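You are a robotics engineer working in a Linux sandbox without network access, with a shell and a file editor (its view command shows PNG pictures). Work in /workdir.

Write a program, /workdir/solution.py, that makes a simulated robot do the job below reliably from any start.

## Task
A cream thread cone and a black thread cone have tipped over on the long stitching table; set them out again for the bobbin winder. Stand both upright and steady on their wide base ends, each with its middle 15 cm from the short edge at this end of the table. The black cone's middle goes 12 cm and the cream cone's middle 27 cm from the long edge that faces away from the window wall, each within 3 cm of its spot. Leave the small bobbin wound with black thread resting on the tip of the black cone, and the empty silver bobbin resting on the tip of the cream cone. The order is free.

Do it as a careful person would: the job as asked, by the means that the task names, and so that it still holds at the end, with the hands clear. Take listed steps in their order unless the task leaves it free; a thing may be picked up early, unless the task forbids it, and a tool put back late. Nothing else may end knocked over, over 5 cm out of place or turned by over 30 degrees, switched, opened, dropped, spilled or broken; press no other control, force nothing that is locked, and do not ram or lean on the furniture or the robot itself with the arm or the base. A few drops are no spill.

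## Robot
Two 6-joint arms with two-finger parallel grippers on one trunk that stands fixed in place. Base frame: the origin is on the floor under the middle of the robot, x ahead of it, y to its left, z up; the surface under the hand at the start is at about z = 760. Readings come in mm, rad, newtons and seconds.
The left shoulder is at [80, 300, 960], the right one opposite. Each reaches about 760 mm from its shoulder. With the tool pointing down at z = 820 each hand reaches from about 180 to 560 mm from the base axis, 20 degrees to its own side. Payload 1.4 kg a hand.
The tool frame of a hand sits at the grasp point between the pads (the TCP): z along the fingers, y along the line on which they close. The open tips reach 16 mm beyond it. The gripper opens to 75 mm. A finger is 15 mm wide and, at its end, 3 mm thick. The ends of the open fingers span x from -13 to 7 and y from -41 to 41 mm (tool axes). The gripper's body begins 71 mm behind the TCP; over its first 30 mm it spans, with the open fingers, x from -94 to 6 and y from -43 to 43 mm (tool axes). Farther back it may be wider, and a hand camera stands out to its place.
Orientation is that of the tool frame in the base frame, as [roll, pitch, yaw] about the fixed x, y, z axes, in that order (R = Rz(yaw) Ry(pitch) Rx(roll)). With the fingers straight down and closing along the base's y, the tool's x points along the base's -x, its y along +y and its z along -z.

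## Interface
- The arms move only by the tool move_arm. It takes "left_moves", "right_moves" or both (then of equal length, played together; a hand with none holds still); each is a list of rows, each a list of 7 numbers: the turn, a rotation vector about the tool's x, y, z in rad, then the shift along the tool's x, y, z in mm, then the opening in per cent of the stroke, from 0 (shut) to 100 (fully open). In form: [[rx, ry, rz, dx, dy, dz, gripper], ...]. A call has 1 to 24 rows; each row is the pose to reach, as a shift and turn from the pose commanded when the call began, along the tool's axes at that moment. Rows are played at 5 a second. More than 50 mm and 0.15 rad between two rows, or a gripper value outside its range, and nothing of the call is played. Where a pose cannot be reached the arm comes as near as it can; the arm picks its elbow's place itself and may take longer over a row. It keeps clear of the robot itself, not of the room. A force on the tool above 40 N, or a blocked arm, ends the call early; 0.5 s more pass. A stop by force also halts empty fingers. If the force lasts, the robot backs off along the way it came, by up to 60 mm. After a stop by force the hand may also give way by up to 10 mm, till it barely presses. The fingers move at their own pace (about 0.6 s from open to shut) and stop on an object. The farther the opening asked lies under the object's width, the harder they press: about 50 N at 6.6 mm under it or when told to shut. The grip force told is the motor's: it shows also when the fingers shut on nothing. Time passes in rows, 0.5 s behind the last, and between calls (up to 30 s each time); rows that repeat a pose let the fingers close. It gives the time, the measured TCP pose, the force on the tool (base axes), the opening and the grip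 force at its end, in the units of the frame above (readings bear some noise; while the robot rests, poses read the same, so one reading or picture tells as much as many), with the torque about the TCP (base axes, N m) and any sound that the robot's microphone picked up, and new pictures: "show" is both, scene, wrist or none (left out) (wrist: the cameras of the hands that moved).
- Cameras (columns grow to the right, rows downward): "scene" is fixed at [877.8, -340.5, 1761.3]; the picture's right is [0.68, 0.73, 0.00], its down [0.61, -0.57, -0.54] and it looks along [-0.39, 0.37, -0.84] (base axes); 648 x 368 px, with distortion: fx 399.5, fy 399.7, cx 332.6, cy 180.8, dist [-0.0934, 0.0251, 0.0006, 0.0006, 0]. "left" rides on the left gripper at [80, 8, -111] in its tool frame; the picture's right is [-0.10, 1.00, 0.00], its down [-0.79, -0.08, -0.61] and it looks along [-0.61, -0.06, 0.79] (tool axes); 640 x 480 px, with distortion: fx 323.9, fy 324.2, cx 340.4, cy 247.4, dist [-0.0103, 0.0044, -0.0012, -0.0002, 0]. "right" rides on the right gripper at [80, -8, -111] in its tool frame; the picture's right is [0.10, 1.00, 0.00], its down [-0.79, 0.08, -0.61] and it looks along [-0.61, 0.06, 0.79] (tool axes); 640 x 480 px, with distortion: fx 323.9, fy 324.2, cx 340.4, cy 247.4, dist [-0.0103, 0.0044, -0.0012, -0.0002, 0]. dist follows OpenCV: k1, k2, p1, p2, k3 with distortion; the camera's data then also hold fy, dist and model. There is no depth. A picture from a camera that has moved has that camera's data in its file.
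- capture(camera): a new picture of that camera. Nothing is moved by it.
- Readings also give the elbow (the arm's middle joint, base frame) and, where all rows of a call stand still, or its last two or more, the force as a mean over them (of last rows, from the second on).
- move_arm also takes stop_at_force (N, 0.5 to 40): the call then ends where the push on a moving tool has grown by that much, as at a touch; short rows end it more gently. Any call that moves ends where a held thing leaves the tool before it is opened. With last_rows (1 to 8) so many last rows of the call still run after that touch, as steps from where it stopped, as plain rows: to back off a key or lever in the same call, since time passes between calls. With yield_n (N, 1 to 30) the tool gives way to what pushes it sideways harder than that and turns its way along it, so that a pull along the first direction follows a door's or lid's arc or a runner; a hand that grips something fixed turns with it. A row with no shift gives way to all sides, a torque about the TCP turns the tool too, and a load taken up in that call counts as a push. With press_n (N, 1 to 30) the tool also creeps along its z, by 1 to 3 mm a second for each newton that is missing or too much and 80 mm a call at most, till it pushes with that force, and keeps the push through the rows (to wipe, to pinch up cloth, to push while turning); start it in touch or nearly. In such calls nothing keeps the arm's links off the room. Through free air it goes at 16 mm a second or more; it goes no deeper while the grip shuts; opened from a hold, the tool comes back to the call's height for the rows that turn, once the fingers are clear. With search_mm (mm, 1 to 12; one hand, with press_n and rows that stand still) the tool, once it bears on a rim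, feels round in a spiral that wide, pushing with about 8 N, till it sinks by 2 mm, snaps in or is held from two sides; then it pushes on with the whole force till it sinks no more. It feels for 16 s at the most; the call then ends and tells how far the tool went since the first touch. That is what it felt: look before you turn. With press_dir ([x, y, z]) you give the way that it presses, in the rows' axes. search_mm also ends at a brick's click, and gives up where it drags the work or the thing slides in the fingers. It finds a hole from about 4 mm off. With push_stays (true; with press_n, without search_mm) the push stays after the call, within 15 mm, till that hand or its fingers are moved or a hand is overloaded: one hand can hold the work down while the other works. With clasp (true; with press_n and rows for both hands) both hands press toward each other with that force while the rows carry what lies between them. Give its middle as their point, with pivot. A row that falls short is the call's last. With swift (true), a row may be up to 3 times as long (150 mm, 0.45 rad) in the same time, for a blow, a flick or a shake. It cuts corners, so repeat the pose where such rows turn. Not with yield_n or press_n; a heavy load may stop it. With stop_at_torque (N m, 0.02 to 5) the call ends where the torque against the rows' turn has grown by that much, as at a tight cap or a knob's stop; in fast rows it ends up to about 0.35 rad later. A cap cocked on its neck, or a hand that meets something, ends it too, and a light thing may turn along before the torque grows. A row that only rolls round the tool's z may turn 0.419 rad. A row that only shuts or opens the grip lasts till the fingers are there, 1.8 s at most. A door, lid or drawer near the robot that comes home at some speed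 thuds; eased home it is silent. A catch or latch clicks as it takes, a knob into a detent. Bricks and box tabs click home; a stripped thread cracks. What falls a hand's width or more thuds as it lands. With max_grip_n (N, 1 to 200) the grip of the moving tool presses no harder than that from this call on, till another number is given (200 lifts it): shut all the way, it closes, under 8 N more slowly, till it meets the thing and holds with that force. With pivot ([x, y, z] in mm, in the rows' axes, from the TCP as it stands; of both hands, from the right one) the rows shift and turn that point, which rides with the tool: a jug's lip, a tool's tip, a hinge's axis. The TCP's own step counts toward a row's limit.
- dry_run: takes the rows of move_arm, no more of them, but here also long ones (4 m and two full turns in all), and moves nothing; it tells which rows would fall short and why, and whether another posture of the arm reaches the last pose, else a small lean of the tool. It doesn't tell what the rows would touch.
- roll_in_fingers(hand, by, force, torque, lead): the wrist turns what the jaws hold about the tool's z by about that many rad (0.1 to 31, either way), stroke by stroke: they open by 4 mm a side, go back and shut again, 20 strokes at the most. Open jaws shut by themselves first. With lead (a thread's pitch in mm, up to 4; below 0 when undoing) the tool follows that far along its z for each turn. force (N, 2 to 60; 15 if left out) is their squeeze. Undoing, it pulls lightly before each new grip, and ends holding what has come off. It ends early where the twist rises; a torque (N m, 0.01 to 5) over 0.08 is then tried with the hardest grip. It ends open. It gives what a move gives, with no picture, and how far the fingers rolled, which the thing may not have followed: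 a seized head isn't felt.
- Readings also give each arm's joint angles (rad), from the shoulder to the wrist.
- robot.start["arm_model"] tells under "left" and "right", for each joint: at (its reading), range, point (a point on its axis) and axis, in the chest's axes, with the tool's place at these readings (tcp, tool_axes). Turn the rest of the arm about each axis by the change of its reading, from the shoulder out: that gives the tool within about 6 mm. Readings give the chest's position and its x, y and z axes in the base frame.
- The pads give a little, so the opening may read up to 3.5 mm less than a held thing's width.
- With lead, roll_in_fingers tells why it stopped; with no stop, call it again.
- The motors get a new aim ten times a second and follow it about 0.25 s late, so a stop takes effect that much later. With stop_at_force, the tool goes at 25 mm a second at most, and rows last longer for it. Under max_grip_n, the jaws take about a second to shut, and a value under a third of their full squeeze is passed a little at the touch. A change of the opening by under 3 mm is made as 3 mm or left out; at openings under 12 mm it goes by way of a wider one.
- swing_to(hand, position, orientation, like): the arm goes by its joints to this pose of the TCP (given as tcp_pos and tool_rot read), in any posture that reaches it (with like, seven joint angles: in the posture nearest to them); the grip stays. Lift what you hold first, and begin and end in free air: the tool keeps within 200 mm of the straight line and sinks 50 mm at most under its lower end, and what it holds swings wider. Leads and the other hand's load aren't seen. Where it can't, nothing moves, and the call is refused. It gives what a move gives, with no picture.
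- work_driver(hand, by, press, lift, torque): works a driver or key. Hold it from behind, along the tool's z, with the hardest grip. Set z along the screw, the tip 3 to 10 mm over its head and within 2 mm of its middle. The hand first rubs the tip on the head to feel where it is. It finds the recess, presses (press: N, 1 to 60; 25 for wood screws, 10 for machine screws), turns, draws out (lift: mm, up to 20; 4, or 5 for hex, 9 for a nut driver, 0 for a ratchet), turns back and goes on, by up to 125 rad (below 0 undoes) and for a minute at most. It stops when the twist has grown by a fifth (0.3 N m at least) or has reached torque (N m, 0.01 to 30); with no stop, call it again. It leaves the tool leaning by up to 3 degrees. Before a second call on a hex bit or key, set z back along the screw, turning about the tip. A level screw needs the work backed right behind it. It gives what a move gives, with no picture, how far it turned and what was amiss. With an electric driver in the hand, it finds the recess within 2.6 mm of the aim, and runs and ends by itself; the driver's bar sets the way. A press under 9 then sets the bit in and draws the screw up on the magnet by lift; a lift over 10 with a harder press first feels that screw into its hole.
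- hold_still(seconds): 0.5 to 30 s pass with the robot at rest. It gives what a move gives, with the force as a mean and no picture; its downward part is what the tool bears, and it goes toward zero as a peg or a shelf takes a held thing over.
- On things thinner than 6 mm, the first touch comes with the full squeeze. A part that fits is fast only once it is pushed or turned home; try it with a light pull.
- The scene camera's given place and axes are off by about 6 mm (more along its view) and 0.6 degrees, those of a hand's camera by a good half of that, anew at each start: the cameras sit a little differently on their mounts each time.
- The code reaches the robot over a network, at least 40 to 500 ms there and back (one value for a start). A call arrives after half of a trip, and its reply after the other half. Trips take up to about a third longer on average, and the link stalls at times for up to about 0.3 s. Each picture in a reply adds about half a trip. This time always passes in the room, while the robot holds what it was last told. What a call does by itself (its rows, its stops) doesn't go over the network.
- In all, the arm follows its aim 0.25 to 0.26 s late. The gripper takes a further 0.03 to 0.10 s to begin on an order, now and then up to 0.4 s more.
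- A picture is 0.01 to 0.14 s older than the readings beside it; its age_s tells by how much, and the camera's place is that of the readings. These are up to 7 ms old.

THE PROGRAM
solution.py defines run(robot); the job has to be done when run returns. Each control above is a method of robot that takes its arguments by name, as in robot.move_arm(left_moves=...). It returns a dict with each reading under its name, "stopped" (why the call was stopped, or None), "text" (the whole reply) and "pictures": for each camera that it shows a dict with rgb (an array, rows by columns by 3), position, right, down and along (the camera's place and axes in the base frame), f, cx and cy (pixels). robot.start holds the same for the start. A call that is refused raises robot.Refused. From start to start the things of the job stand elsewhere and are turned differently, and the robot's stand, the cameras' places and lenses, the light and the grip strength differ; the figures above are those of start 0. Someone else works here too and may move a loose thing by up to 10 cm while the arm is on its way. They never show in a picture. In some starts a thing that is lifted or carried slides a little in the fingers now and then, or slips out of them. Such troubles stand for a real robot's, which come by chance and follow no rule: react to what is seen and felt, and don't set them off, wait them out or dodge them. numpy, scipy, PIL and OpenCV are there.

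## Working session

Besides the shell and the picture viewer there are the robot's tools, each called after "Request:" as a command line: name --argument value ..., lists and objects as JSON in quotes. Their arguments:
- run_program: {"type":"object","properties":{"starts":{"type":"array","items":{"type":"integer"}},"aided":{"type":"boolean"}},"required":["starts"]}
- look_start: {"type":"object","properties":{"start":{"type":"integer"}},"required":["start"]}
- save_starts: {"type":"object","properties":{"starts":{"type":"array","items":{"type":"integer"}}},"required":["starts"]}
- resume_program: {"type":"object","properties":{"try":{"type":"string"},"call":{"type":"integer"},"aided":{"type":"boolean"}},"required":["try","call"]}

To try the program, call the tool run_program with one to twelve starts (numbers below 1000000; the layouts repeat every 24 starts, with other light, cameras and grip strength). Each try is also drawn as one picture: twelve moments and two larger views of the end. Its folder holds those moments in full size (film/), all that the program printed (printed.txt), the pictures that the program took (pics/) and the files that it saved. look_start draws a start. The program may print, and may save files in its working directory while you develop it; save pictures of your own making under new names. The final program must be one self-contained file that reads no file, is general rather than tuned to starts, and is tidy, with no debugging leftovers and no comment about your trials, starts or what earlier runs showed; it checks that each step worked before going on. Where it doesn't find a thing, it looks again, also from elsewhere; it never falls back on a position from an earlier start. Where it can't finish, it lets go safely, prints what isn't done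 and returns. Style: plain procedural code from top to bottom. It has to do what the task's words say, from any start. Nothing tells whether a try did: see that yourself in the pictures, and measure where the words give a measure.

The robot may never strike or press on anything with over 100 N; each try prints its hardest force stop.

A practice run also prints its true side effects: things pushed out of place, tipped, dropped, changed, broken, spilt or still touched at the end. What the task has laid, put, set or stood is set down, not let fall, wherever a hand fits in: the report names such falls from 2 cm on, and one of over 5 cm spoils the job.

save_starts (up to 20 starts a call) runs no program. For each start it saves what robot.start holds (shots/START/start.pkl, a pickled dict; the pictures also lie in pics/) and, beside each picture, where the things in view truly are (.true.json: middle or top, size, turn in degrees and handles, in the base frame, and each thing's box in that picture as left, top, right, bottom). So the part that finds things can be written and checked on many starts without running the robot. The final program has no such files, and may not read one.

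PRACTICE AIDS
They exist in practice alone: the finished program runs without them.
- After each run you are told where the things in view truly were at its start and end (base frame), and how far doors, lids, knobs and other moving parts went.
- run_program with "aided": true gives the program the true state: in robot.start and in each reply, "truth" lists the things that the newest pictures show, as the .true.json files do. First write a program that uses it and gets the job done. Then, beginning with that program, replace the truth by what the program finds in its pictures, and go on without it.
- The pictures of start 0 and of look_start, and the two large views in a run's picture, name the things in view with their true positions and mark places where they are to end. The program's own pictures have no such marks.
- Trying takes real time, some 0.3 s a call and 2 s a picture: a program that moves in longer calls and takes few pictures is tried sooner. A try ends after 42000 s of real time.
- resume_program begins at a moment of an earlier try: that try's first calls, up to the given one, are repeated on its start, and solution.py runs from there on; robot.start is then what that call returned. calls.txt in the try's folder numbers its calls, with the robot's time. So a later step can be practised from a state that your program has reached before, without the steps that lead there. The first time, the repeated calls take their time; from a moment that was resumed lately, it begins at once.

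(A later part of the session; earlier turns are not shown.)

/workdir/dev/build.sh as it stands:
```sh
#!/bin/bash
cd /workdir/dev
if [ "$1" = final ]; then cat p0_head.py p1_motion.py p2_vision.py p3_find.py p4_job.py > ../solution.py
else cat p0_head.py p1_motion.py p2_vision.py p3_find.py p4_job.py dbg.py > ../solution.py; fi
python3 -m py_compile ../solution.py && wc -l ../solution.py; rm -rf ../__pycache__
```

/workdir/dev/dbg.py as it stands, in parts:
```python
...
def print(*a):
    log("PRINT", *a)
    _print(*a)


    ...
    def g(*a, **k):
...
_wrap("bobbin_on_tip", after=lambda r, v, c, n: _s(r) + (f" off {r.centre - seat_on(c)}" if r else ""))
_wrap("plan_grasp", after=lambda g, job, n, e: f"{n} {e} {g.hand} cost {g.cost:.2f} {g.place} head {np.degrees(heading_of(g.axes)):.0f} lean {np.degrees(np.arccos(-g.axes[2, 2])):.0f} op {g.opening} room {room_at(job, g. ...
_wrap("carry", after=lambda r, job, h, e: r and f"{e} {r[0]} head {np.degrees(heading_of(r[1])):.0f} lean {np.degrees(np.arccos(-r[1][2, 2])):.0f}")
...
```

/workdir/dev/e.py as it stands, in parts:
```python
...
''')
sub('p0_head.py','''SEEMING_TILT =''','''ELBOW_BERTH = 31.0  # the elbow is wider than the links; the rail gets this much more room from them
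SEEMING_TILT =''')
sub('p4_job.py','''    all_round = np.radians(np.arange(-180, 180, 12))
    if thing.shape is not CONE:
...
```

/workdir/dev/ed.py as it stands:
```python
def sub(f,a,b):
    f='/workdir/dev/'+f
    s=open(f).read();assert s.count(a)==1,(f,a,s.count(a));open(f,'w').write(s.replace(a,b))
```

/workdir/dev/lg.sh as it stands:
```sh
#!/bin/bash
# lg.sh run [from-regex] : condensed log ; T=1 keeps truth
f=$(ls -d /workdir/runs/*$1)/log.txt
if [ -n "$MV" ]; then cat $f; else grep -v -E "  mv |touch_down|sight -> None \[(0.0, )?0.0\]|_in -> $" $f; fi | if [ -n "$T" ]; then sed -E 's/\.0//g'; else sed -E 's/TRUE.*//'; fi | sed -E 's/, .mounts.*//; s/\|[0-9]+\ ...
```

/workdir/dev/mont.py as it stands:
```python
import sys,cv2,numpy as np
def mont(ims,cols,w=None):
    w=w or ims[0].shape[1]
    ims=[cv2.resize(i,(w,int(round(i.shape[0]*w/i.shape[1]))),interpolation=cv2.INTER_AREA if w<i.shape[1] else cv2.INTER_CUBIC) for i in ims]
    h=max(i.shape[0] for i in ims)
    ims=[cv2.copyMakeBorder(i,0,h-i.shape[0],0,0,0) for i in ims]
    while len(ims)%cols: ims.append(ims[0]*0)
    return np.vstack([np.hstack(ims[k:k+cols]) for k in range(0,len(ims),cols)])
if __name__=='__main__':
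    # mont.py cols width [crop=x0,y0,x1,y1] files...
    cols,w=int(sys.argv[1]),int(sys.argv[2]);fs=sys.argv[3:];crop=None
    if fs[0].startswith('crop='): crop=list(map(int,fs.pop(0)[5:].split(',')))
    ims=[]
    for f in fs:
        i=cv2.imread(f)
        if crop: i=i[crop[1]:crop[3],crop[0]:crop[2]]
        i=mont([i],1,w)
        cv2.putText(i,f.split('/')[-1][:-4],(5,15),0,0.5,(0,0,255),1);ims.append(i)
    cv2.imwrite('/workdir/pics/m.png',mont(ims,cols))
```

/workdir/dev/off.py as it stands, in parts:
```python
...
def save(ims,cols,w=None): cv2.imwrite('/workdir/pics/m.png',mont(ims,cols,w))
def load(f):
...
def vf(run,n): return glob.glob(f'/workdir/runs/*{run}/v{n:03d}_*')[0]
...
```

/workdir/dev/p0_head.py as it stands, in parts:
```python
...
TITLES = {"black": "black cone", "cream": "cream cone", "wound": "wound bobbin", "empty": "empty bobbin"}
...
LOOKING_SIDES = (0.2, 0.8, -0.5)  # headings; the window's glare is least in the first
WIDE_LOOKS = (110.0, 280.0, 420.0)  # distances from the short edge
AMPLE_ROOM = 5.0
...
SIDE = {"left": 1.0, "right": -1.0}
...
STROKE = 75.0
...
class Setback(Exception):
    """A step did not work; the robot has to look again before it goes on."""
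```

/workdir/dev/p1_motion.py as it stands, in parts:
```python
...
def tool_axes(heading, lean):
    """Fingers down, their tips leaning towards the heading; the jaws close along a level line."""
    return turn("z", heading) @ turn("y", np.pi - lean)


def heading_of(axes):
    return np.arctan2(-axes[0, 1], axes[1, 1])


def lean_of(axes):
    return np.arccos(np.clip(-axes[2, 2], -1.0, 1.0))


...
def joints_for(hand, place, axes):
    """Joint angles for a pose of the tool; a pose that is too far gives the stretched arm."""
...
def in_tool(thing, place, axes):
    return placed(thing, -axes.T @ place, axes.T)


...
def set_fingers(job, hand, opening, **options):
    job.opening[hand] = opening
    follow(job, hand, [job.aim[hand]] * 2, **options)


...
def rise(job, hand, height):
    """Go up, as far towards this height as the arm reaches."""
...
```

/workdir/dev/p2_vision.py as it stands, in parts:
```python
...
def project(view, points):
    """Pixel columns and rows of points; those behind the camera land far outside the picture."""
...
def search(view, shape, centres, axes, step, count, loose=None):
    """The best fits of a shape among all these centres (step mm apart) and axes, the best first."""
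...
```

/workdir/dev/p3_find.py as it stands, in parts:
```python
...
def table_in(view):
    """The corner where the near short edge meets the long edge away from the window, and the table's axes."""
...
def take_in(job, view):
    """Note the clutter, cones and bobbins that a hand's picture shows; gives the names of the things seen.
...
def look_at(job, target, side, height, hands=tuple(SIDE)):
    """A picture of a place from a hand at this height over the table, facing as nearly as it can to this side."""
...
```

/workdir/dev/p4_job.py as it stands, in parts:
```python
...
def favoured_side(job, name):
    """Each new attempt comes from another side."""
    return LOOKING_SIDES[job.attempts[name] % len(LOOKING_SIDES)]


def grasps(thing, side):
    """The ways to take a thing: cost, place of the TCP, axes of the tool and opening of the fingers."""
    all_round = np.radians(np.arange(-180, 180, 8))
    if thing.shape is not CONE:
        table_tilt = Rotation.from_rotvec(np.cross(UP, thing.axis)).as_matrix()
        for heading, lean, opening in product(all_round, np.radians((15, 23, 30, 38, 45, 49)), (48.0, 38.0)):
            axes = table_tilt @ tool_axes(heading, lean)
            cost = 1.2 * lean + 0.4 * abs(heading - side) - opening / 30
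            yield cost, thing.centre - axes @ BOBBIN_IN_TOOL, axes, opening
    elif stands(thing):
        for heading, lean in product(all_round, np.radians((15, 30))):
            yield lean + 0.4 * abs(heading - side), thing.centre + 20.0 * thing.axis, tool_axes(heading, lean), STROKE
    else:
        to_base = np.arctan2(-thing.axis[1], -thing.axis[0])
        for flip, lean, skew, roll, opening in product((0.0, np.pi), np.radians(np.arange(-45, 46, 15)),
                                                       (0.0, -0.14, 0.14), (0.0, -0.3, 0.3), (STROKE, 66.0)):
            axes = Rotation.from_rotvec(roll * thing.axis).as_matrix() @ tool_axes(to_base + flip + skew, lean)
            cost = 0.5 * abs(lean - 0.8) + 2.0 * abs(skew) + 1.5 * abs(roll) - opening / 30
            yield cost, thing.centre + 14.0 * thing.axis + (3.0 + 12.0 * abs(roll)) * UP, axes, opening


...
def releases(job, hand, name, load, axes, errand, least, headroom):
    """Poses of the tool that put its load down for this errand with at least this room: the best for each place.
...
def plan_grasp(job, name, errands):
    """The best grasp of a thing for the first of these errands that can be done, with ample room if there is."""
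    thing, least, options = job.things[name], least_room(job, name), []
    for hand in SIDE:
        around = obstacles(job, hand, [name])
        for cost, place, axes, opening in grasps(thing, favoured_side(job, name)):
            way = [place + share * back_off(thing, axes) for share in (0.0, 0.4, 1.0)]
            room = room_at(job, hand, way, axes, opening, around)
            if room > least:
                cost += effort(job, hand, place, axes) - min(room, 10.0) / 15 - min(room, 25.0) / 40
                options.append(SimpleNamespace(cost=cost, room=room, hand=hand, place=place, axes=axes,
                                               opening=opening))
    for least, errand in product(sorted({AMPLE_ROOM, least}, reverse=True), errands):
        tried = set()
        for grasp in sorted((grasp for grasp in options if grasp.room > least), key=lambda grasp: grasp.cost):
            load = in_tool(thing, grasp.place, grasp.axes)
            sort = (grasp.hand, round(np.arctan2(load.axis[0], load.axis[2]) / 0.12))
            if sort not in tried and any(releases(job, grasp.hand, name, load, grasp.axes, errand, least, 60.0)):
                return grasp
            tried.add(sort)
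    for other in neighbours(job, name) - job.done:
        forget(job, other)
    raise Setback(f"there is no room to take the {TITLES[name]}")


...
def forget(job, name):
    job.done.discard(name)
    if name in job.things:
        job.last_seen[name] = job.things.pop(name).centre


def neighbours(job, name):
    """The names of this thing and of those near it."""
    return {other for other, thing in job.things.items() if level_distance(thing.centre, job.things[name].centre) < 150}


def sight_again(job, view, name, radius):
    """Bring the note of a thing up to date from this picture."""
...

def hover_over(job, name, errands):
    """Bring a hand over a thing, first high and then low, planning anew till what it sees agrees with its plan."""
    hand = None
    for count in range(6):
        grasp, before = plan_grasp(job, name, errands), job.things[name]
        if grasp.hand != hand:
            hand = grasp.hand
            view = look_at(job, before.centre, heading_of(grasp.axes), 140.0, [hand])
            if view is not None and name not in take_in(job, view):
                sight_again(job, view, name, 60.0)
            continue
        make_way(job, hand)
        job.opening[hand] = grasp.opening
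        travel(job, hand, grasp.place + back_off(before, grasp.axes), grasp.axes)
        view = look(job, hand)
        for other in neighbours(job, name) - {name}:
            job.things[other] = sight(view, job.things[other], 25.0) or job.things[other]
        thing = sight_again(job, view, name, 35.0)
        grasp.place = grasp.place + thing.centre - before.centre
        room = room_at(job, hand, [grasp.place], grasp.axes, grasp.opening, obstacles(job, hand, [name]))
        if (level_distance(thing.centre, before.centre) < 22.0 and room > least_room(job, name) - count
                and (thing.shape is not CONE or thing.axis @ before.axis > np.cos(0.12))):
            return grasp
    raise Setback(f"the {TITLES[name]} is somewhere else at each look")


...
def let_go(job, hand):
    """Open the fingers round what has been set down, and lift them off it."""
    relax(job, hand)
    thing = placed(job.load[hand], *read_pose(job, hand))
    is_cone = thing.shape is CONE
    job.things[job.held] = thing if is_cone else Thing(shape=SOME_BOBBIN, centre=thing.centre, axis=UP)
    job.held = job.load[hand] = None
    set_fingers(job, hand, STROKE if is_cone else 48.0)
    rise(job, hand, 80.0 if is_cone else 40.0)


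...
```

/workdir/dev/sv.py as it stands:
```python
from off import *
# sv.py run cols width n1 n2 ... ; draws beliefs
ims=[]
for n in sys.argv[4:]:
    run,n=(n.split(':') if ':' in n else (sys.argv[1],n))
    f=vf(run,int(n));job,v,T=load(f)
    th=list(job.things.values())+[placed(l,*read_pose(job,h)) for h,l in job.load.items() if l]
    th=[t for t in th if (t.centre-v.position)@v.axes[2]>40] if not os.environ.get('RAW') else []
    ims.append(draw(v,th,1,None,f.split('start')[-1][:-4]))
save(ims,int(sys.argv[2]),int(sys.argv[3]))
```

```bash
cd /workdir/dev; export OMP_NUM_THREADS=1 OPENBLAS_NUM_THREADS=1; T=0 W=150 ./lg.sh 022_start168 '^.27[0-9]' 2>/dev/null | grep -E "plan_grasp|sight|LOOK.*(hover|reach)|bobbins_in" | head -44; python3 sv.py 022_start168 2 560 43 44 45 47
```

```text
[272] bobbins_in -> (0.70 [ 494.2 -351.8  766.5] ax [  4   2 100])
[272] plan_grasp -> empty ['tip', 'aside'] right cost -1.47 [ 493.5 -347.1  776.5] head -76 lean 31 op 48 room 29
[276]   LOOK 49 right hover_over [8] TRUE thread [402, -131, 822] 0; thread [408, 19, 822] 0; empty  [517, -350, 766] 0; bobbin [408, 21, 890] 0; thre
[276] sight -> None [(0.11), (0.32), (0.17)]
[280] bobbins_in -> (0.71 [ 494.5 -351.6  766.3] ax [  3   2 100])
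[280] plan_grasp -> empty ['tip', 'aside'] right cost -1.23 [ 493.1 -347.2  776.3] head -68 lean 30 op 48 room 22
[284]   LOOK 51 right hover_over [2] TRUE thread [402, -131, 822] 0; thread [408, 19, 822] 0; empty  [517, -350, 766] 0; bobbin [408, 21, 890] 0; thre
[284] sight -> None [(0.28), (0.34), (0.29)]
[288] bobbins_in -> (0.67 [ 493.8 -351.3  767.1] ax [  3   2 100])
[288] plan_grasp -> empty ['tip', 'aside'] right cost -1.76 [ 492.4 -346.9  777.1] head -68 lean 30 op 48 room 23
[292]   LOOK 53 right hover_over [6] TRUE thread [402, -131, 822] 0; thread [408, 19, 822] 0; empty  [517, -350, 766] 0; bobbin [408, 21, 890] 0; thre
[292] sight -> None [(0.28), (0.27), (0.3)]
[295] bobbins_in -> (0.65 [ 493.5 -351.1  767.3] ax [  3   2 100])
[295] plan_grasp -> empty ['tip', 'aside'] right cost -1.49 [ 492.1 -346.6  777.3] head -68 lean 30 op 48 room 23
[299]   LOOK 55 right hover_over [8] TRUE thread [402, -131, 822] 0; thread [408, 19, 822] 0; empty  [517, -350, 766] 0; bobbin [408, 21, 890] 0; thre
[299] sight -> None [(08), (0.22), (0.24)]
[303] bobbins_in -> (0.67 [ 493.7 -351.2  767.2] ax [  4   2 100])
[303] plan_grasp -> empty ['tip', 'aside'] right cost -1.25 [ 492.3 -346.7  777.2] head -68 lean 30 op 48 room 23
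[307]   LOOK 57 right hover_over [9] TRUE thread [402, -131, 822] 0; thread [408, 19, 822] 0; empty  [517, -350, 766] 0; bobbin [408, 21, 890] 0; thre
[307] sight -> (0.34 [ 498.8 -346.8  768.3] ax [  5   2 100]) moved [5.2 4.4 1.1]
[307] plan_grasp -> empty ['tip', 'aside'] right cost -1.42 [ 497.  -342.6  778.3] head -60 lean 30 op 48 room 26
[312]   LOOK 58 right hover_over [4] TRUE thread [402, -131, 822] 0; thread [408, 19, 822] 0; empty  [517, -350, 766] 0; bobbin [408, 21, 890] 0; thre
[312] sight -> (0.43 [ 502.7 -345.6  766.2] ax [  8   4 100]) moved [ 3.9  1.2 -2.1]
[315]   LOOK 59 right reach_round [7] TRUE thread [402, -131, 822] 0; thread [408, 19, 822] 0; empty  [517, -350, 766] 0; bobbin [408, 21, 890] 0; thr
[315] sight -> (0.38 [ 506.  -346.6  763.8] ax [  7   4 100]) moved [ 3.3 -1.  -2.4]
[319]   LOOK 60 right reach_round [11] TRUE thread [402, -131, 822] 0; thread [408, 19, 822] 0; empty  [517, -350, 766] 0; bobbin [408, 21, 890] 0; th
[319] sight -> (0.40 [ 510.6 -347.4  762.1] ax [ 6  8 99]) moved [ 4.6 -0.8 -1.6]
[325]   LOOK 61 right reach_round [5] TRUE thread [402, -131, 822] 0; thread [408, 19, 822] 0; empty  [517, -350, 766] 0; bobbin [408, 21, 890] 0; thr
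[325] sight -> (0.32 [ 511.3 -348.8  762. ] ax [ 7  9 99]) moved [ 0.1 -0.7  0.3]
[337] sight -> (0.60 [ 395.3 -151.8  820.6] ax [ 5 10 99]) moved [ -2.  -21.6  -6.1]
[340] sight -> (0.64 [ 396.4 -150.1  817.6] ax [ 5 10 99]) moved [ 1.1  1.6 -3. ]
[349] sight -> (0.64 [ 397.  -147.9  817.2] ax [ 5 10 99]) moved [ 0.6  2.2 -0.4]
[354] sight -> (0.62 [ 397.  -148.3  818.2] ax [ 5 10 99]) moved [ 0.  -0.4  1. ]
[358] sight -> (0.43 [ 394.8 -152.8  820. ] ax [ 4 10 99]) moved [-2.2 -4.4  1.8]
[363] sight -> (0.53 [405.4  -1.3 821.7] ax [ -1   7 100]) moved [-3.1  1.2 -3. ]
[368] sight -> (0.56 [ 393.5 -148.7  820.4] ax [  2   6 100]) moved [-1.3  4.1  0.4]
```

View /workdir/pics/m.png

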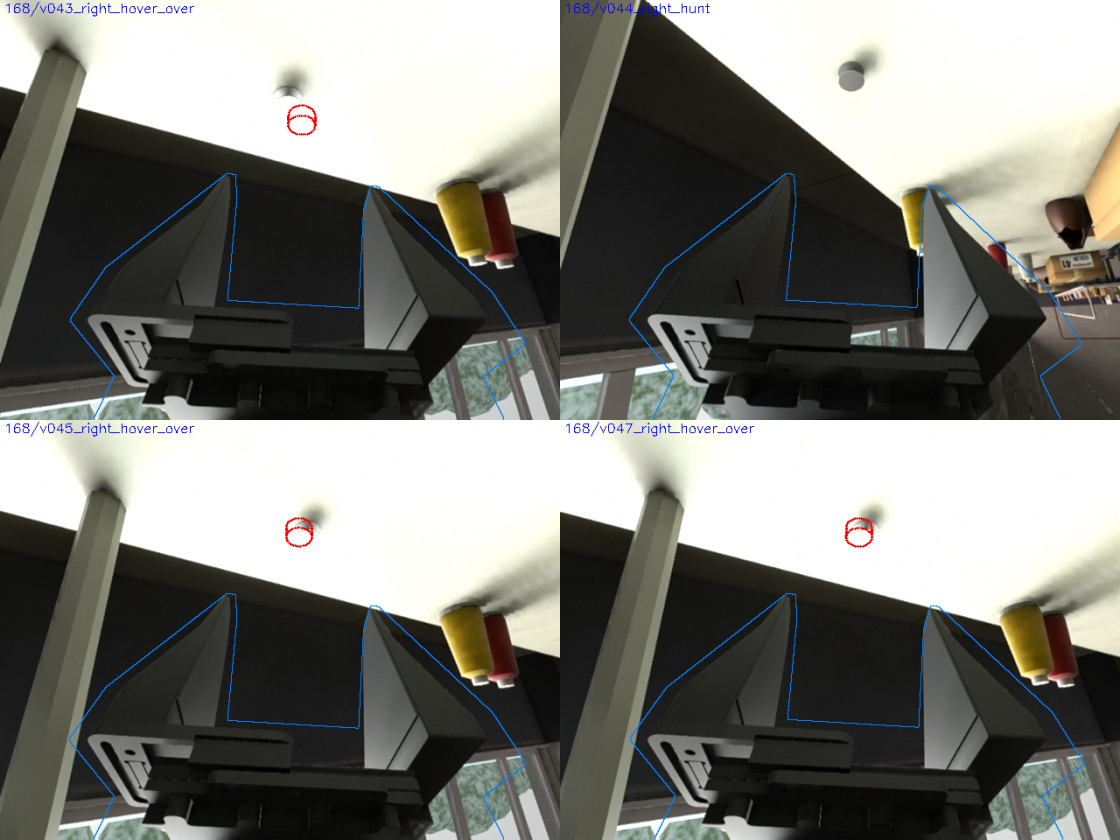

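```bash
cd /workdir/dev; export OMP_NUM_THREADS=1 OPENBLAS_NUM_THREADS=1; mkdir -p old4; cp p*.py old4/; python3 - <<'E'
from ed import sub
sub('p4_job.py','''        for heading, lean, opening in product(all_round, np.radians((15, 23, 30, 38, 45, 49)), (48.0, 38.0)):
            axes = table_tilt @ tool_axes(heading, lean)
            cost = 1.2 * lean + 0.4 * abs(heading - side) - opening / 30
''','''        for heading, lean, opening in product(all_round, np.radians((0, 8, 15, 23, 30, 38, 45, 49)), (48.0, 38.0)):
            axes = table_tilt @ tool_axes(heading, lean)
            glare = 2.5 * max(np.sin(GLARE_HEADING) - np.sin(heading), 0.0)
            cost = max(1.2 * lean, 0.8 - 2.0 * lean) + 0.4 * abs(heading - side) + glare - opening / 30
''')
sub('p4_job.py','''        for flip, lean, skew, roll, opening in product((0.0, np.pi), np.radians(np.arange(-45, 46, 15)),
                                                       (0.0, -0.14, 0.14), (0.0, -0.3, 0.3), (STROKE, 66.0)):
''','''        leans, skews = np.radians((-45, -30, -15, 0, 15, 30, 45, 52)), np.radians((0, -8, 8, -15, 15))
        for flip, lean, skew, roll, opening in product((0.0, np.pi), leans, skews, (0.0, -0.3, 0.3), (STROKE, 66.0)):
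''')
sub('p0_head.py','''WIDE_LOOKS =''','''GLARE_HEADING = -0.55  # turned further to the window, a camera sees a bobbin's top as white as the table
WIDE_LOOKS =''')
sub('p4_job.py','''            tried.add(sort)
    for other in neighbours(job, name) - job.done:
        forget(job, other)
    raise Setback(f"there is no room to take the {TITLES[name]}")
''','''            tried.add(sort)
    return None
''')
sub('p4_job.py','''    """The best grasp of a thing for the first of these errands that can be done, with ample room if there is."""''','''    """The best grasp of a thing for the first of these errands that can be done, with ample room if any; else None."""''')
sub('p4_job.py','''def hover_over(job, name, errands):
    """Bring a hand over a thing, first high and then low, planning anew till what it sees agrees with its plan."""
    hand = None
    for count in range(6):
        grasp, before = plan_grasp(job, name, errands), job.things[name]
        if grasp.hand != hand:
            hand = grasp.hand
            view = look_at(job, before.centre, heading_of(grasp.axes), 140.0, [hand])
            if view is not None and name not in take_in(job, view):
                sight_again(job, view, name, 60.0)
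            continue
''','''def look_closely(job, name, side, hands):
    view = look_at(job, job.things[name].centre, max(side, GLARE_HEADING), 140.0, hands)
    if view is not None and name not in take_in(job, view):
        sight_again(job, view, name, 60.0)


def hover_over(job, name, errands):
    """Bring a hand over a thing, first high and then low, planning anew till what it sees agrees with its plan."""
    hand = None
    for count in range(6):
        grasp, before = plan_grasp(job, name, errands), job.things[name]
        if grasp is None and count == 0:
            look_closely(job, name, favoured_side(job, name), SIDE)
            continue
        if grasp is None:
            for other in neighbours(job, name) - job.done:
                forget(job, other)
            raise Setback(f"there is no room to take the {TITLES[name]}")
        if grasp.hand != hand:
            hand = grasp.hand
            look_closely(job, name, heading_of(grasp.axes), [hand])
            continue
''')
sub('p4_job.py','''    """Open the fingers round what has been set down, and lift them off it."""''','''    """Open the fingers round what has been set down and lift them off it.

    They leave a bobbin only just open: their ends may rest on the cone's tip and would drag it along.
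    """''')
sub('p4_job.py','''    set_fingers(job, hand, STROKE if is_cone else 48.0)
    rise(job, hand, 80.0 if is_cone else 40.0)
''','''    set_fingers(job, hand, STROKE if is_cone else job.reply[hand + "_opening"] + 7.0)
    if not is_cone:
        rise(job, hand, 12.0)
        job.opening[hand] = 48.0
    rise(job, hand, 80.0 if is_cone else 30.0)
''')
sub('dbg.py','after=lambda g, job, n, e: f"','after=lambda g, job, n, e: g and f"')
E
cat > t82.py <<'E'
from off import *
def show(job,name,errands):
    t=time.time();g=plan_grasp(job,name,errands)
    print(name,job.things[name].centre,g and f"{g.hand} cost {g.cost:.2f} head {np.degrees(heading_of(g.axes)):.0f} lean {np.degrees(lean_of(g.axes)):.0f} op {g.opening} room {g.room:.0f} q {np.round(joints_for(g.hand,g.place,g.axes),2).tolist()} tip {any(releases(job,g.hand,name,in_tool(job.things[name],g.place,g.axes),g.axes,errands[0],5,60))}",'%.1fs'%(time.time()-t))
if __name__=='__main__':
  job,v,T=load(vf('022_start178',16));take_in(job,v)
  for x in (680,690,702,712,720):
    job.things['cream'].centre=np.array([x,8,787.]);show(job,'cream',['spot'])
  for n in (43,47,58):
    job,v,T=load(vf('022_start168',n));job.attempts['empty']=0
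    show(job,'empty',['tip','aside'])
E
python3 t82.py; awk 'length>120{print FILENAME": "FNR}' p*.py
```

```text
cream [680.   8. 787.] right cost -2.75 head -1 lean 54 op 75.0 room 12 q [0.49, 1.24, 0.88, 0.09, 0.23, 0.54] tip True 0.2s
cream [690.   8. 787.] right cost -2.59 head -1 lean 54 op 75.0 room 12 q [0.49, 1.3, 0.76, 0.15, 0.22, 0.53] tip True 0.2s
cream [702.   8. 787.] right cost -1.69 head 8 lean 56 op 75.0 room 6 q [0.45, 1.34, 0.72, 0.1, 0.1, 0.42] tip True 0.2s
cream [712.   8. 787.] right cost -0.78 head 8 lean 56 op 75.0 room 6 q [0.45, 1.43, 0.54, 0.19, 0.09, 0.42] tip True 0.2s
cream [720.   8. 787.] None 0.1s
empty [ 519.  -355.1  776.9] right cost -0.84 head 68 lean 2 op 48.0 room 18 q [-0.01, 0.98, 1.17, 1.01, 0.04, -1.2] tip True 0.4s
empty [ 493.9 -351.5  766.5] right cost -0.75 head 68 lean 2 op 48.0 room 15 q [-0.01, 0.91, 1.33, 0.93, 0.02, -1.2] tip True 0.4s
empty [ 498.8 -346.8  768.3] right cost -1.05 head 60 lean 3 op 48.0 room 21 q [-0.01, 0.98, 1.2, 1.02, 0.02, -1.06] tip True 0.4s
```

```bash
cd /workdir/dev; export OMP_NUM_THREADS=1 OPENBLAS_NUM_THREADS=1; python3 - <<'E'
from ed import sub
sub('p4_job.py','cost = 0.5 * abs(lean - 0.8) + 2.0','cost = max(0.5 * (0.8 - lean), 7.0 * (lean - 0.8)) + 2.0')
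E
python3 t82.py; awk 'length>120{print FILENAME": "FNR}' p*.py; ./build.sh
```

```text
cream [680.   8. 787.] right cost -2.38 head 8 lean 50 op 75.0 room 23 q [0.46, 1.3, 0.71, 0.25, 0.05, 0.43] tip True 0.2s
cream [690.   8. 787.] right cost -1.89 head -1 lean 54 op 75.0 room 12 q [0.49, 1.3, 0.76, 0.15, 0.22, 0.53] tip True 0.2s
cream [702.   8. 787.] right cost -1.00 head 8 lean 56 op 75.0 room 6 q [0.45, 1.34, 0.72, 0.1, 0.1, 0.42] tip True 0.2s
cream [712.   8. 787.] right cost -0.09 head 8 lean 56 op 75.0 room 6 q [0.45, 1.43, 0.54, 0.19, 0.09, 0.42] tip True 0.1s
cream [720.   8. 787.] None 0.1s
empty [ 519.  -355.1  776.9] right cost -0.84 head 68 lean 2 op 48.0 room 18 q [-0.01, 0.98, 1.17, 1.01, 0.04, -1.2] tip True 0.4s
empty [ 493.9 -351.5  766.5] right cost -0.75 head 68 lean 2 op 48.0 room 15 q [-0.01, 0.91, 1.33, 0.93, 0.02, -1.2] tip True 0.4s
empty [ 498.8 -346.8  768.3] right cost -1.05 head 60 lean 3 op 48.0 room 21 q [-0.01, 0.98, 1.2, 1.02, 0.02, -1.06] tip True 0.4s
1669 ../solution.py
```

Request:
run_program --starts '[168,176,178,180,181,182,185,192,194,202,186,214]' --aided true

```text
start 168: the program ran to its end; ended at 322 s after 235 calls; force stops 0; side effects: none; picture: runs/024_start168/film.png
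truly, at the start (base frame, mm): thread cone middle [633.0, -50.0, 787.0], turned -90.0 degrees; thread cone middle [634.0, 65.0, 787.0], turned -90.0 degrees; empty bobbin middle [517.0, -350.0, 766.0], turned -13.0 degrees; bobbin middle [395.0, -58.0, 765.0], turned 120.0 degrees
truly, at the end (base frame, mm): thread cone middle [402.0, -132.0, 822.0], turned -138.0 degrees; thread cone middle [417.0, 31.0, 822.0], turned -11.0 degrees; empty bobbin middle [402.0, -131.0, 891.0], turned -77.0 degrees; bobbin middle [417.0, 33.0, 890.0], turned 96.0 degrees
Setback: there is no clear way for the right arm.

start 176: the program ran to its end; ended at 284 s after 218 calls; force stops 0; side effects: none; picture: runs/024_start176/film.png
truly, at the start (base frame, mm): thread cone middle [633.0, 0.0, 787.0], turned -90.0 degrees; thread cone middle [634.0, 115.0, 787.0], turned -90.0 degrees; empty bobbin middle [406.0, -239.0, 766.0], turned 70.0 degrees; bobbin middle [319.0, -9.0, 765.0], turned 68.0 degrees; thread cone middle [670.0, -240.0, 822.0], turned 29.0 degrees; thread cone middle [750.0, -240.0, 822.0], turned 12.0 degrees
truly, at the end (base frame, mm): thread cone middle [403.0, -81.0, 822.0], turned -131.0 degrees; thread cone middle [411.0, 65.0, 822.0], turned -16.0 degrees; empty bobbin middle [405.0, -79.0, 891.0], turned 61.0 degrees; bobbin middle [413.0, 65.0, 890.0], turned 11.0 degrees; thread cone middle [670.0, -240.0, 822.0], turned 29.0 degrees

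start 178: the program ran to its end; ended at 253 s after 198 calls; force stops 0; side effects: none; picture: runs/024_start178/film.png
truly, at the start (base frame, mm): thread cone middle [683.0, 0.0, 787.0], turned -90.0 degrees; thread cone middle [684.0, 115.0, 787.0], turned -90.0 degrees; empty bobbin middle [623.0, -82.0, 766.0], turned -25.0 degrees; bobbin middle [514.0, 167.0, 765.0], turned 100.0 degrees
truly, at the end (base frame, mm): thread cone middle [446.0, -74.0, 822.0], turned -111.0 degrees; thread cone middle [456.0, 75.0, 822.0], turned -9.0 degrees; empty bobbin middle [445.0, -75.0, 891.0], turned -57.0 degrees; bobbin middle [456.0, 74.0, 890.0], turned 83.0 degrees

start 180: the program ran to its end; ended at 443 s after 269 calls; force stops 0; side effects: none; picture: runs/024_start180/film.png
truly, at the start (base frame, mm): thread cone middle [633.0, -50.0, 787.0], turned -90.0 degrees; thread cone middle [634.0, 65.0, 787.0], turned -90.0 degrees; empty bobbin middle [504.0, -98.0, 766.0], turned -65.0 degrees; bobbin middle [394.0, 94.0, 765.0], turned 79.0 degrees; thread cone middle [797.0, -290.0, 822.0], turned 29.0 degrees
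truly, at the end (base frame, mm): thread cone middle [404.0, -130.0, 822.0], turned -138.0 degrees; thread cone middle [398.0, 24.0, 822.0], turned -16.0 degrees; empty bobbin middle [406.0, -129.0, 891.0], turned -97.0 degrees; bobbin middle [401.0, 23.0, 890.0], turned 69.0 degrees
Setback: the empty bobbin is not where it was.

start 181: the program ran to its end; ended at 277 s after 202 calls; force stops 0; side effects: none; picture: runs/024_start181/film.png
truly, at the start (base frame, mm): thread cone middle [633.0, -50.0, 787.0], turned -90.0 degrees; thread cone middle [634.0, 65.0, 787.0], turned -90.0 degrees; empty bobbin middle [562.0, -249.0, 766.0], turned -88.0 degrees; bobbin middle [319.0, 82.0, 765.0], turned 86.0 degrees; thread cone middle [785.0, -290.0, 822.0], turned 29.0 degrees
truly, at the end (base frame, mm): thread cone middle [396.0, -128.0, 822.0], turned -135.0 degrees; thread cone middle [405.0, 30.0, 822.0], turned -18.0 degrees; empty bobbin middle [398.0, -128.0, 891.0], turned -104.0 degrees; bobbin middle [405.0, 31.0, 890.0], turned 10.0 degrees
Setback: the wound bobbin is not where it was.

start 182: the program ran to its end; ended at 419 s after 319 calls; force stops 0; side effects: none; picture: runs/024_start182/film.png
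truly, at the start (base frame, mm): thread cone middle [633.0, 0.0, 787.0], turned -90.0 degrees; thread cone middle [634.0, 115.0, 787.0], turned -90.0 degrees; empty bobbin middle [618.0, -83.0, 766.0], turned 72.0 degrees; bobbin middle [495.0, 101.0, 765.0], turned -25.0 degrees
truly, at the end (base frame, mm): thread cone middle [403.0, -70.0, 822.0], turned -15.0 degrees; thread cone middle [393.0, 82.0, 822.0], turned 11.0 degrees; empty bobbin middle [404.0, -70.0, 891.0], turned 23.0 degrees; bobbin middle [397.0, 80.0, 890.0], turned -13.0 degrees
Setback: the black cone stands 22 mm off its spot.
Setback: the black cone stands 25 mm off its spot.
Setback: the black cone stands 21 mm off its spot.
Setback: the empty bobbin is not where it was.

start 185: the program ran to its end; ended at 353 s after 268 calls; force stops 0; side effects: none; picture: runs/024_start185/film.png
truly, at the start (base frame, mm): thread cone middle [633.0, -50.0, 787.0], turned -90.0 degrees; thread cone middle [634.0, 65.0, 787.0], turned -90.0 degrees; empty bobbin middle [517.0, -127.0, 766.0], turned -69.0 degrees; bobbin middle [387.0, 94.0, 765.0], turned 138.0 degrees; thread cone middle [784.0, -290.0, 822.0], turned 29.0 degrees
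truly, at the end (base frame, mm): thread cone middle [401.0, -129.0, 822.0], turned -135.0 degrees; thread cone middle [403.0, 29.0, 822.0], turned -17.0 degrees; empty bobbin middle [404.0, -128.0, 891.0], turned -93.0 degrees; bobbin middle [403.0, 29.0, 890.0], turned 104.0 degrees

start 192: the program ran to its end; ended at 304 s after 221 calls; force stops 0; side effects: none; picture: runs/024_start192/film.png
truly, at the start (base frame, mm): thread cone middle [633.0, -50.0, 787.0], turned -90.0 degrees; thread cone middle [634.0, 65.0, 787.0], turned -90.0 degrees; empty bobbin middle [517.0, -350.0, 766.0], turned -13.0 degrees; bobbin middle [395.0, -58.0, 765.0], turned 120.0 degrees
truly, at the end (base frame, mm): thread cone middle [400.0, -131.0, 822.0], turned -140.0 degrees; thread cone middle [415.0, 19.0, 822.0], turned -17.0 degrees; empty bobbin middle [400.0, -131.0, 891.0], turned 61.0 degrees; bobbin middle [415.0, 20.0, 890.0], turned 104.0 degrees

start 194: the program ran to its end; ended at 308 s after 230 calls; force stops 0; side effects: none; picture: runs/024_start194/film.png
truly, at the start (base frame, mm): thread cone middle [633.0, -50.0, 787.0], turned -90.0 degrees; thread cone middle [634.0, 65.0, 787.0], turned -90.0 degrees; empty bobbin middle [290.0, -307.0, 766.0], turned -96.0 degrees; bobbin middle [330.0, -45.0, 765.0], turned -3.0 degrees; thread cone middle [657.0, -290.0, 822.0], turned 29.0 degrees; thread cone middle [737.0, -290.0, 822.0], turned 12.0 degrees
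truly, at the end (base frame, mm): thread cone middle [403.0, -126.0, 822.0], turned -138.0 degrees; thread cone middle [407.0, 18.0, 822.0], turned -17.0 degrees; empty bobbin middle [404.0, -124.0, 891.0], turned -124.0 degrees; bobbin middle [405.0, 17.0, 890.0], turned -9.0 degrees; thread cone middle [657.0, -290.0, 822.0], turned 29.0 degrees

start 202: the program ran to its end; ended at 347 s after 258 calls; force stops 0; side effects: none; picture: runs/024_start202/film.png
truly, at the start (base frame, mm): thread cone middle [683.0, 0.0, 787.0], turned -90.0 degrees; thread cone middle [684.0, 115.0, 787.0], turned -90.0 degrees; empty bobbin middle [623.0, -82.0, 766.0], turned -25.0 degrees; bobbin middle [514.0, 167.0, 765.0], turned 100.0 degrees
truly, at the end (base frame, mm): thread cone middle [448.0, -84.0, 822.0], turned -177.0 degrees; thread cone middle [456.0, 70.0, 822.0], turned -8.0 degrees; empty bobbin middle [449.0, -83.0, 891.0], turned -41.0 degrees; bobbin middle [457.0, 68.0, 890.0], turned 73.0 degrees
Setback: the cream cone is not where it was.

start 186: the program ran to its end; ended at 402 s after 228 calls; force stops 0; side effects: none; picture: runs/024_start186/film.png
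truly, at the start (base frame, mm): thread cone middle [633.0, -50.0, 787.0], turned -90.0 degrees; thread cone middle [634.0, 63.0, 787.0], turned -90.0 degrees; empty bobbin middle [644.0, -312.0, 766.0], turned -143.0 degrees; bobbin middle [659.0, 98.0, 765.0], turned 27.0 degrees
truly, at the end (base frame, mm): thread cone middle [403.0, -125.0, 822.0], turned -138.0 degrees; thread cone middle [408.0, 18.0, 822.0], turned -26.0 degrees; empty bobbin middle [402.0, -124.0, 891.0], turned -142.0 degrees; bobbin middle [409.0, 19.0, 890.0], turned 17.0 degrees
Setback: there is no room to take the wound bobbin.
Setback: nothing was there to bear on.

start 214: the program ran to its end; ended at 382 s after 250 calls; force stops 0; side effects: none; picture: runs/024_start214/film.png
truly, at the start (base frame, mm): thread cone middle [633.0, -100.0, 787.0], turned -90.0 degrees; thread cone middle [634.0, 15.0, 787.0], turned -90.0 degrees; empty bobbin middle [423.0, -357.0, 766.0], turned 151.0 degrees; bobbin middle [307.0, -61.0, 765.0], turned -163.0 degrees; thread cone middle [699.0, -340.0, 822.0], turned 29.0 degrees; thread cone middle [779.0, -340.0, 822.0], turned 12.0 degrees
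truly, at the end (base frame, mm): thread cone middle [403.0, -178.0, 822.0], turned 33.0 degrees; thread cone middle [414.0, -37.0, 822.0], turned -133.0 degrees; empty bobbin middle [403.0, -178.0, 891.0], turned 143.0 degrees; bobbin middle [415.0, -35.0, 890.0], turned 115.0 degrees
Setback: the right arm stopped: stopped in row 9 (right hand): the held thing left the tool; the commanded pose is now the measured one.
Setback: the right arm stopped: stopped in row 14 (right hand): the held thing left the tool; the commanded pose is now the measured one.
Setback: the cream cone is not where it was.
```

```bash
cd /workdir/dev; export OMP_NUM_THREADS=1 OPENBLAS_NUM_THREADS=1; cat > t83.py <<'E'
import glob,re,numpy as np
np.set_printoptions(precision=1,suppress=True)
def corner(s):
    l=s%24
    return np.array([300 if l==10 else 200 if l==23 else 250, 200 if l in(1,8,14,21,10,23) else 100 if l in (6,11,16,19,22) else 150])
R={}
for f in sorted(glob.glob('/workdir/runs/02[0124]*/log.txt')):
    s=int(f.split('start')[1].split('/')[0]);L=open(f).read().split('\n');c=corner(s)
    goal={'black':c+[150,-120],'cream':c+[150,-270]}
    for i,l in enumerate(L):
        m=re.search(r"align_with_scene -> \((True|False).*\{'(\w+)': \(\[([^\]]*)\]",l)
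        if m and m.group(1)=='True':
            est=np.array(eval('['+m.group(3)+']'));n=m.group(2)
            P=[np.array(eval(x)[:2]) for x in re.findall(r'thread (\[[^\]]*\])',L[i-1])]
            if not P: continue
            t=min(P,key=lambda p:np.linalg.norm(p-goal[n]-est))-goal[n]
            kind='held' if 'check_spot' not in ' '.join(L[i-5:i]) else 'free' if ' 17' in [x for x in L[:i] if 'check_spot' in x][-1][-4:] else 'review'
            R.setdefault((n,kind),[]).append(np.r_[t,est,t-est,s])
for k,v in sorted(R.items()):
    v=np.array(v);print(k,len(v),'true',v[:,:2].mean(0),v[:,:2].std(0),'est',v[:,2:4].mean(0),v[:,2:4].std(0),'true-est',v[:,4:6].mean(0),v[:,4:6].std(0),'max',np.linalg.norm(v[:,4:6],axis=1).max().round(1))
E
python3 t83.py; T=1 W=190 ./lg.sh 024_start182 2>/dev/null | grep -E "align|PRINT|check_spot|carry|plan_grasp.*black" | sed -E 's/; empty.*//' | head -48
```

```text
('black', 'held') 40 true [ 1.1 -3.4] [9.  8.8] est [-4.3  4.2] [7.7 9.4] true-est [ 5.4 -7.5] [3.4 4.2] max 18.0
('black', 'review') 99 true [ 4.1 -4.9] [6.8 7. ] est [ 0.7 -1.2] [6.3 6.8] true-est [ 3.5 -3.7] [2.6 1.8] max 11.9
('cream', 'held') 27 true [ 2.6 -5.5] [5.  5.2] est [-1.6 -3.7] [5.  5.5] true-est [ 4.2 -1.8] [2.6 4.2] max 10.3
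('cream', 'review') 92 true [ 1.1 -7.4] [5.6 5.7] est [-0.4 -4.1] [5.2 6.6] true-est [ 1.6 -3.3] [2.1 3.4] max 19.2
[26] plan_grasp -> black ['spot'] left cost -3.47 [628.2 133.3 818. ] head -1 lean 45 op 75 room 33
[40] plan_grasp -> black ['spot'] left cost -3.48 [618.4 115.7 791.3] head -3 lean 30 op 75 room 21
[65] carry -> spot [383.6  92.4 836.9] head 69 lean 65
[69]   LOOK 10 scene align_with_scene [] TRUE thread [633, 0, 787] 96; thread [384, 88, 824] 4
[69] align_with_scene -> (False, 'shift', ([0., 0., 0.]), 'corner', ([231.6, 204.2, 760. ]), {'black': ([ 1.1, -0.6])})
[74] check_spot === black 17
[82]   LOOK 12 scene align_with_scene [] TRUE thread [633, 0, 787] 96; thread [380, 89, 822] 0
[82] align_with_scene -> (True, 'shift', ([ 19.7, -11.4,   0. ]), 'corner', ([251.3, 192.9, 760. ]), {'black': ([-19.8,  10.7])})
[82] PRINT Setback: the black cone stands 22 mm off its spot.
[112] carry -> spot [406.6 -72.7 836.9] head 54 lean 50
[116]   LOOK 19 scene align_with_scene [] TRUE thread [406, -72, 824] 3; thread [380, 89, 822] 0
[116] align_with_scene -> (False, 'shift', ([ 19.7, -11.4,   0. ]), 'corner', ([251.3, 192.9, 760. ]), {'cream': ([-0.1,  0.1])})
[122] check_spot === cream 17
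[128]   LOOK 21 scene align_with_scene [] TRUE thread [403, -70, 822] 0; thread [380, 89, 822] 0
[128] align_with_scene -> (True, 'shift', ([ 16.4, -11.4,   0. ]), 'corner', ([248. , 192.8, 760. ]), {'cream': ([3. , 0.9])})
[128] plan_grasp -> black ['spot', 'aside'] right cost -0.69 [381.7  85.6 847.7] head 44 lean 15 op 75 room 42
[132] plan_grasp -> black ['spot', 'aside'] right cost -0.81 [370.7  99.4 856.4] head 44 lean 15 op 75 room 42
[153] carry -> spot [397.3  74.8 841.5] head 44 lean 12
[158]   LOOK 28 scene align_with_scene [] TRUE thread [403, -70, 822] 0; thread [399, 60, 826] 6
[158] align_with_scene -> (False, 'shift', ([ 16.4, -11.4,   0. ]), 'corner', ([248. , 192.8, 760. ]), {'black': ([-4.9, -5. ])})
[163] check_spot === black 17
[168]   LOOK 30 scene align_with_scene [] TRUE thread [403, -70, 822] 0; thread [399, 53, 822] 0
[168] align_with_scene -> (True, 'shift', ([10.1,  9.5,  0. ]), 'corner', ([241.7, 213.7, 760. ]), {'black': ([ -0.8, -24.5])})
[168] PRINT Setback: the black cone stands 25 mm off its spot.
[202] carry -> aside [528.7 146.3 778.1] head -4 lean 15
[210] plan_grasp -> black ['spot', 'aside'] left cost -0.86 [393.7  58.4 841.7] head -28 lean 15 op 75 room 41
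[214] plan_grasp -> black ['spot', 'aside'] left cost -0.98 [397.2  52.9 845.6] head -28 lean 15 op 75 room 41
[235] carry -> spot [387.5  93.9 842.3] head 4 lean 13
[239]   LOOK 44 scene align_with_scene [] TRUE thread [403, -70, 822] 0; thread [389, 96, 824] 2
[239] align_with_scene -> (False, 'shift', ([10.1,  9.5,  0. ]), 'corner', ([241.7, 213.7, 760. ]), {'black': ([-4.7,  1.2])})
[244] check_spot === black 17
[248]   LOOK 46 scene align_with_scene [] TRUE thread [403, -70, 822] 0; thread [387, 95, 822] 0
[248] align_with_scene -> (True, 'shift', ([15.1, -5.7,  0. ]), 'corner', ([246.7, 198.5, 760. ]), {'black': ([-13.1,  16.6])})
[248] PRINT Setback: the black cone stands 21 mm off its spot.
[248] plan_grasp -> black ['spot', 'aside'] left cost -0.80 [384.3  95.9 846.7] head 12 lean 15 op 75 room 41
[253] plan_grasp -> black ['spot', 'aside'] left cost -0.94 [390.3  94.8 841.2] head 12 lean 15 op 75 room 41
[272] carry -> spot [396.2  80.  842.6] head -4 lean 15
[276]   LOOK 53 scene align_with_scene [] TRUE thread [403, -70, 822] 0; thread [393, 82, 823] 0
[276] align_with_scene -> (False, 'shift', ([15.1, -5.7,  0. ]), 'corner', ([246.7, 198.5, 760. ]), {'black': ([-4.2,  2.1])})
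[281] check_spot === black 17
[285]   LOOK 55 scene align_with_scene [] TRUE thread [403, -70, 822] 0; thread [393, 82, 822] 0
[285] align_with_scene -> (True, 'shift', ([15.6, -5.6,  0. ]), 'corner', ([247.2, 198.6, 760. ]), {'black': ([-6.3,  3.7])})
[317] carry -> tip [385.8  83.4 908. ] head -4 lean 17
[349] PRINT Setback: the empty bobbin is not where it was.
[380] carry -> tip [386.7 -68.9 902.7] head -4 lean 26
[414] check_spot === black 26
[418]   LOOK 84 scene align_with_scene [] TRUE thread [403, -70, 822] 0; thread [393, 82, 822] 0
[418] align_with_scene -> (True, 'shift', ([14.2, -7.9,  0. ]), 'corner', ([245.8, 196.4, 760. ]), {'black': ([-5.9,  3.9])})
```

```bash
cd /workdir/dev; export OMP_NUM_THREADS=1 OPENBLAS_NUM_THREADS=1; cat > t84.py <<'E'
from off import *
import re
def corner(s):
    l=s%24
    return np.array([300 if l==10 else 200 if l==23 else 250, 200 if l in(1,8,14,21,10,23) else 100 if l in (6,11,16,19,22) else 150])
E={}
for f in sorted(glob.glob('/workdir/runs/0[12]*/log.txt')):
    s=int(f.split('start')[1].split('/')[0]);m=re.search(r'table_in -> \(\((\[[^\]]*\])',open(f).read())
    if m: E[s]=np.array(eval(m.group(1)))[:2]-corner(s)
E=np.array(list(E.values()));print(len(E),E.mean(0),E.std(0),E.std(0)/len(E)**.5)
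ims=[]
for r in ('024_start182','024_start181','024_start185'):
    job,v,T=load(vf(r,0));c,ax=table_in(v);p=project(v,c)
    im=cv2.resize(v.rgb[...,::-1],None,fx=8,fy=8,interpolation=cv2.INTER_CUBIC)
    for k in (0,1):
        for d in np.arange(0,300,25): cv2.circle(im,tuple(np.round((project(v,c+d*ax[k])+.5)*8-.5).astype(int).tolist()),2,(0,0,255),-1)
    ims.append(cv2.getRectSubPix(im,(520,420),(float(p[0]*8+170),float(p[1]*8))))
save(ims,3)
E
python3 t84.py
```

```text
67 [ 2.1 -3.8] [10.1  9.1] [1.2 1.1]
```

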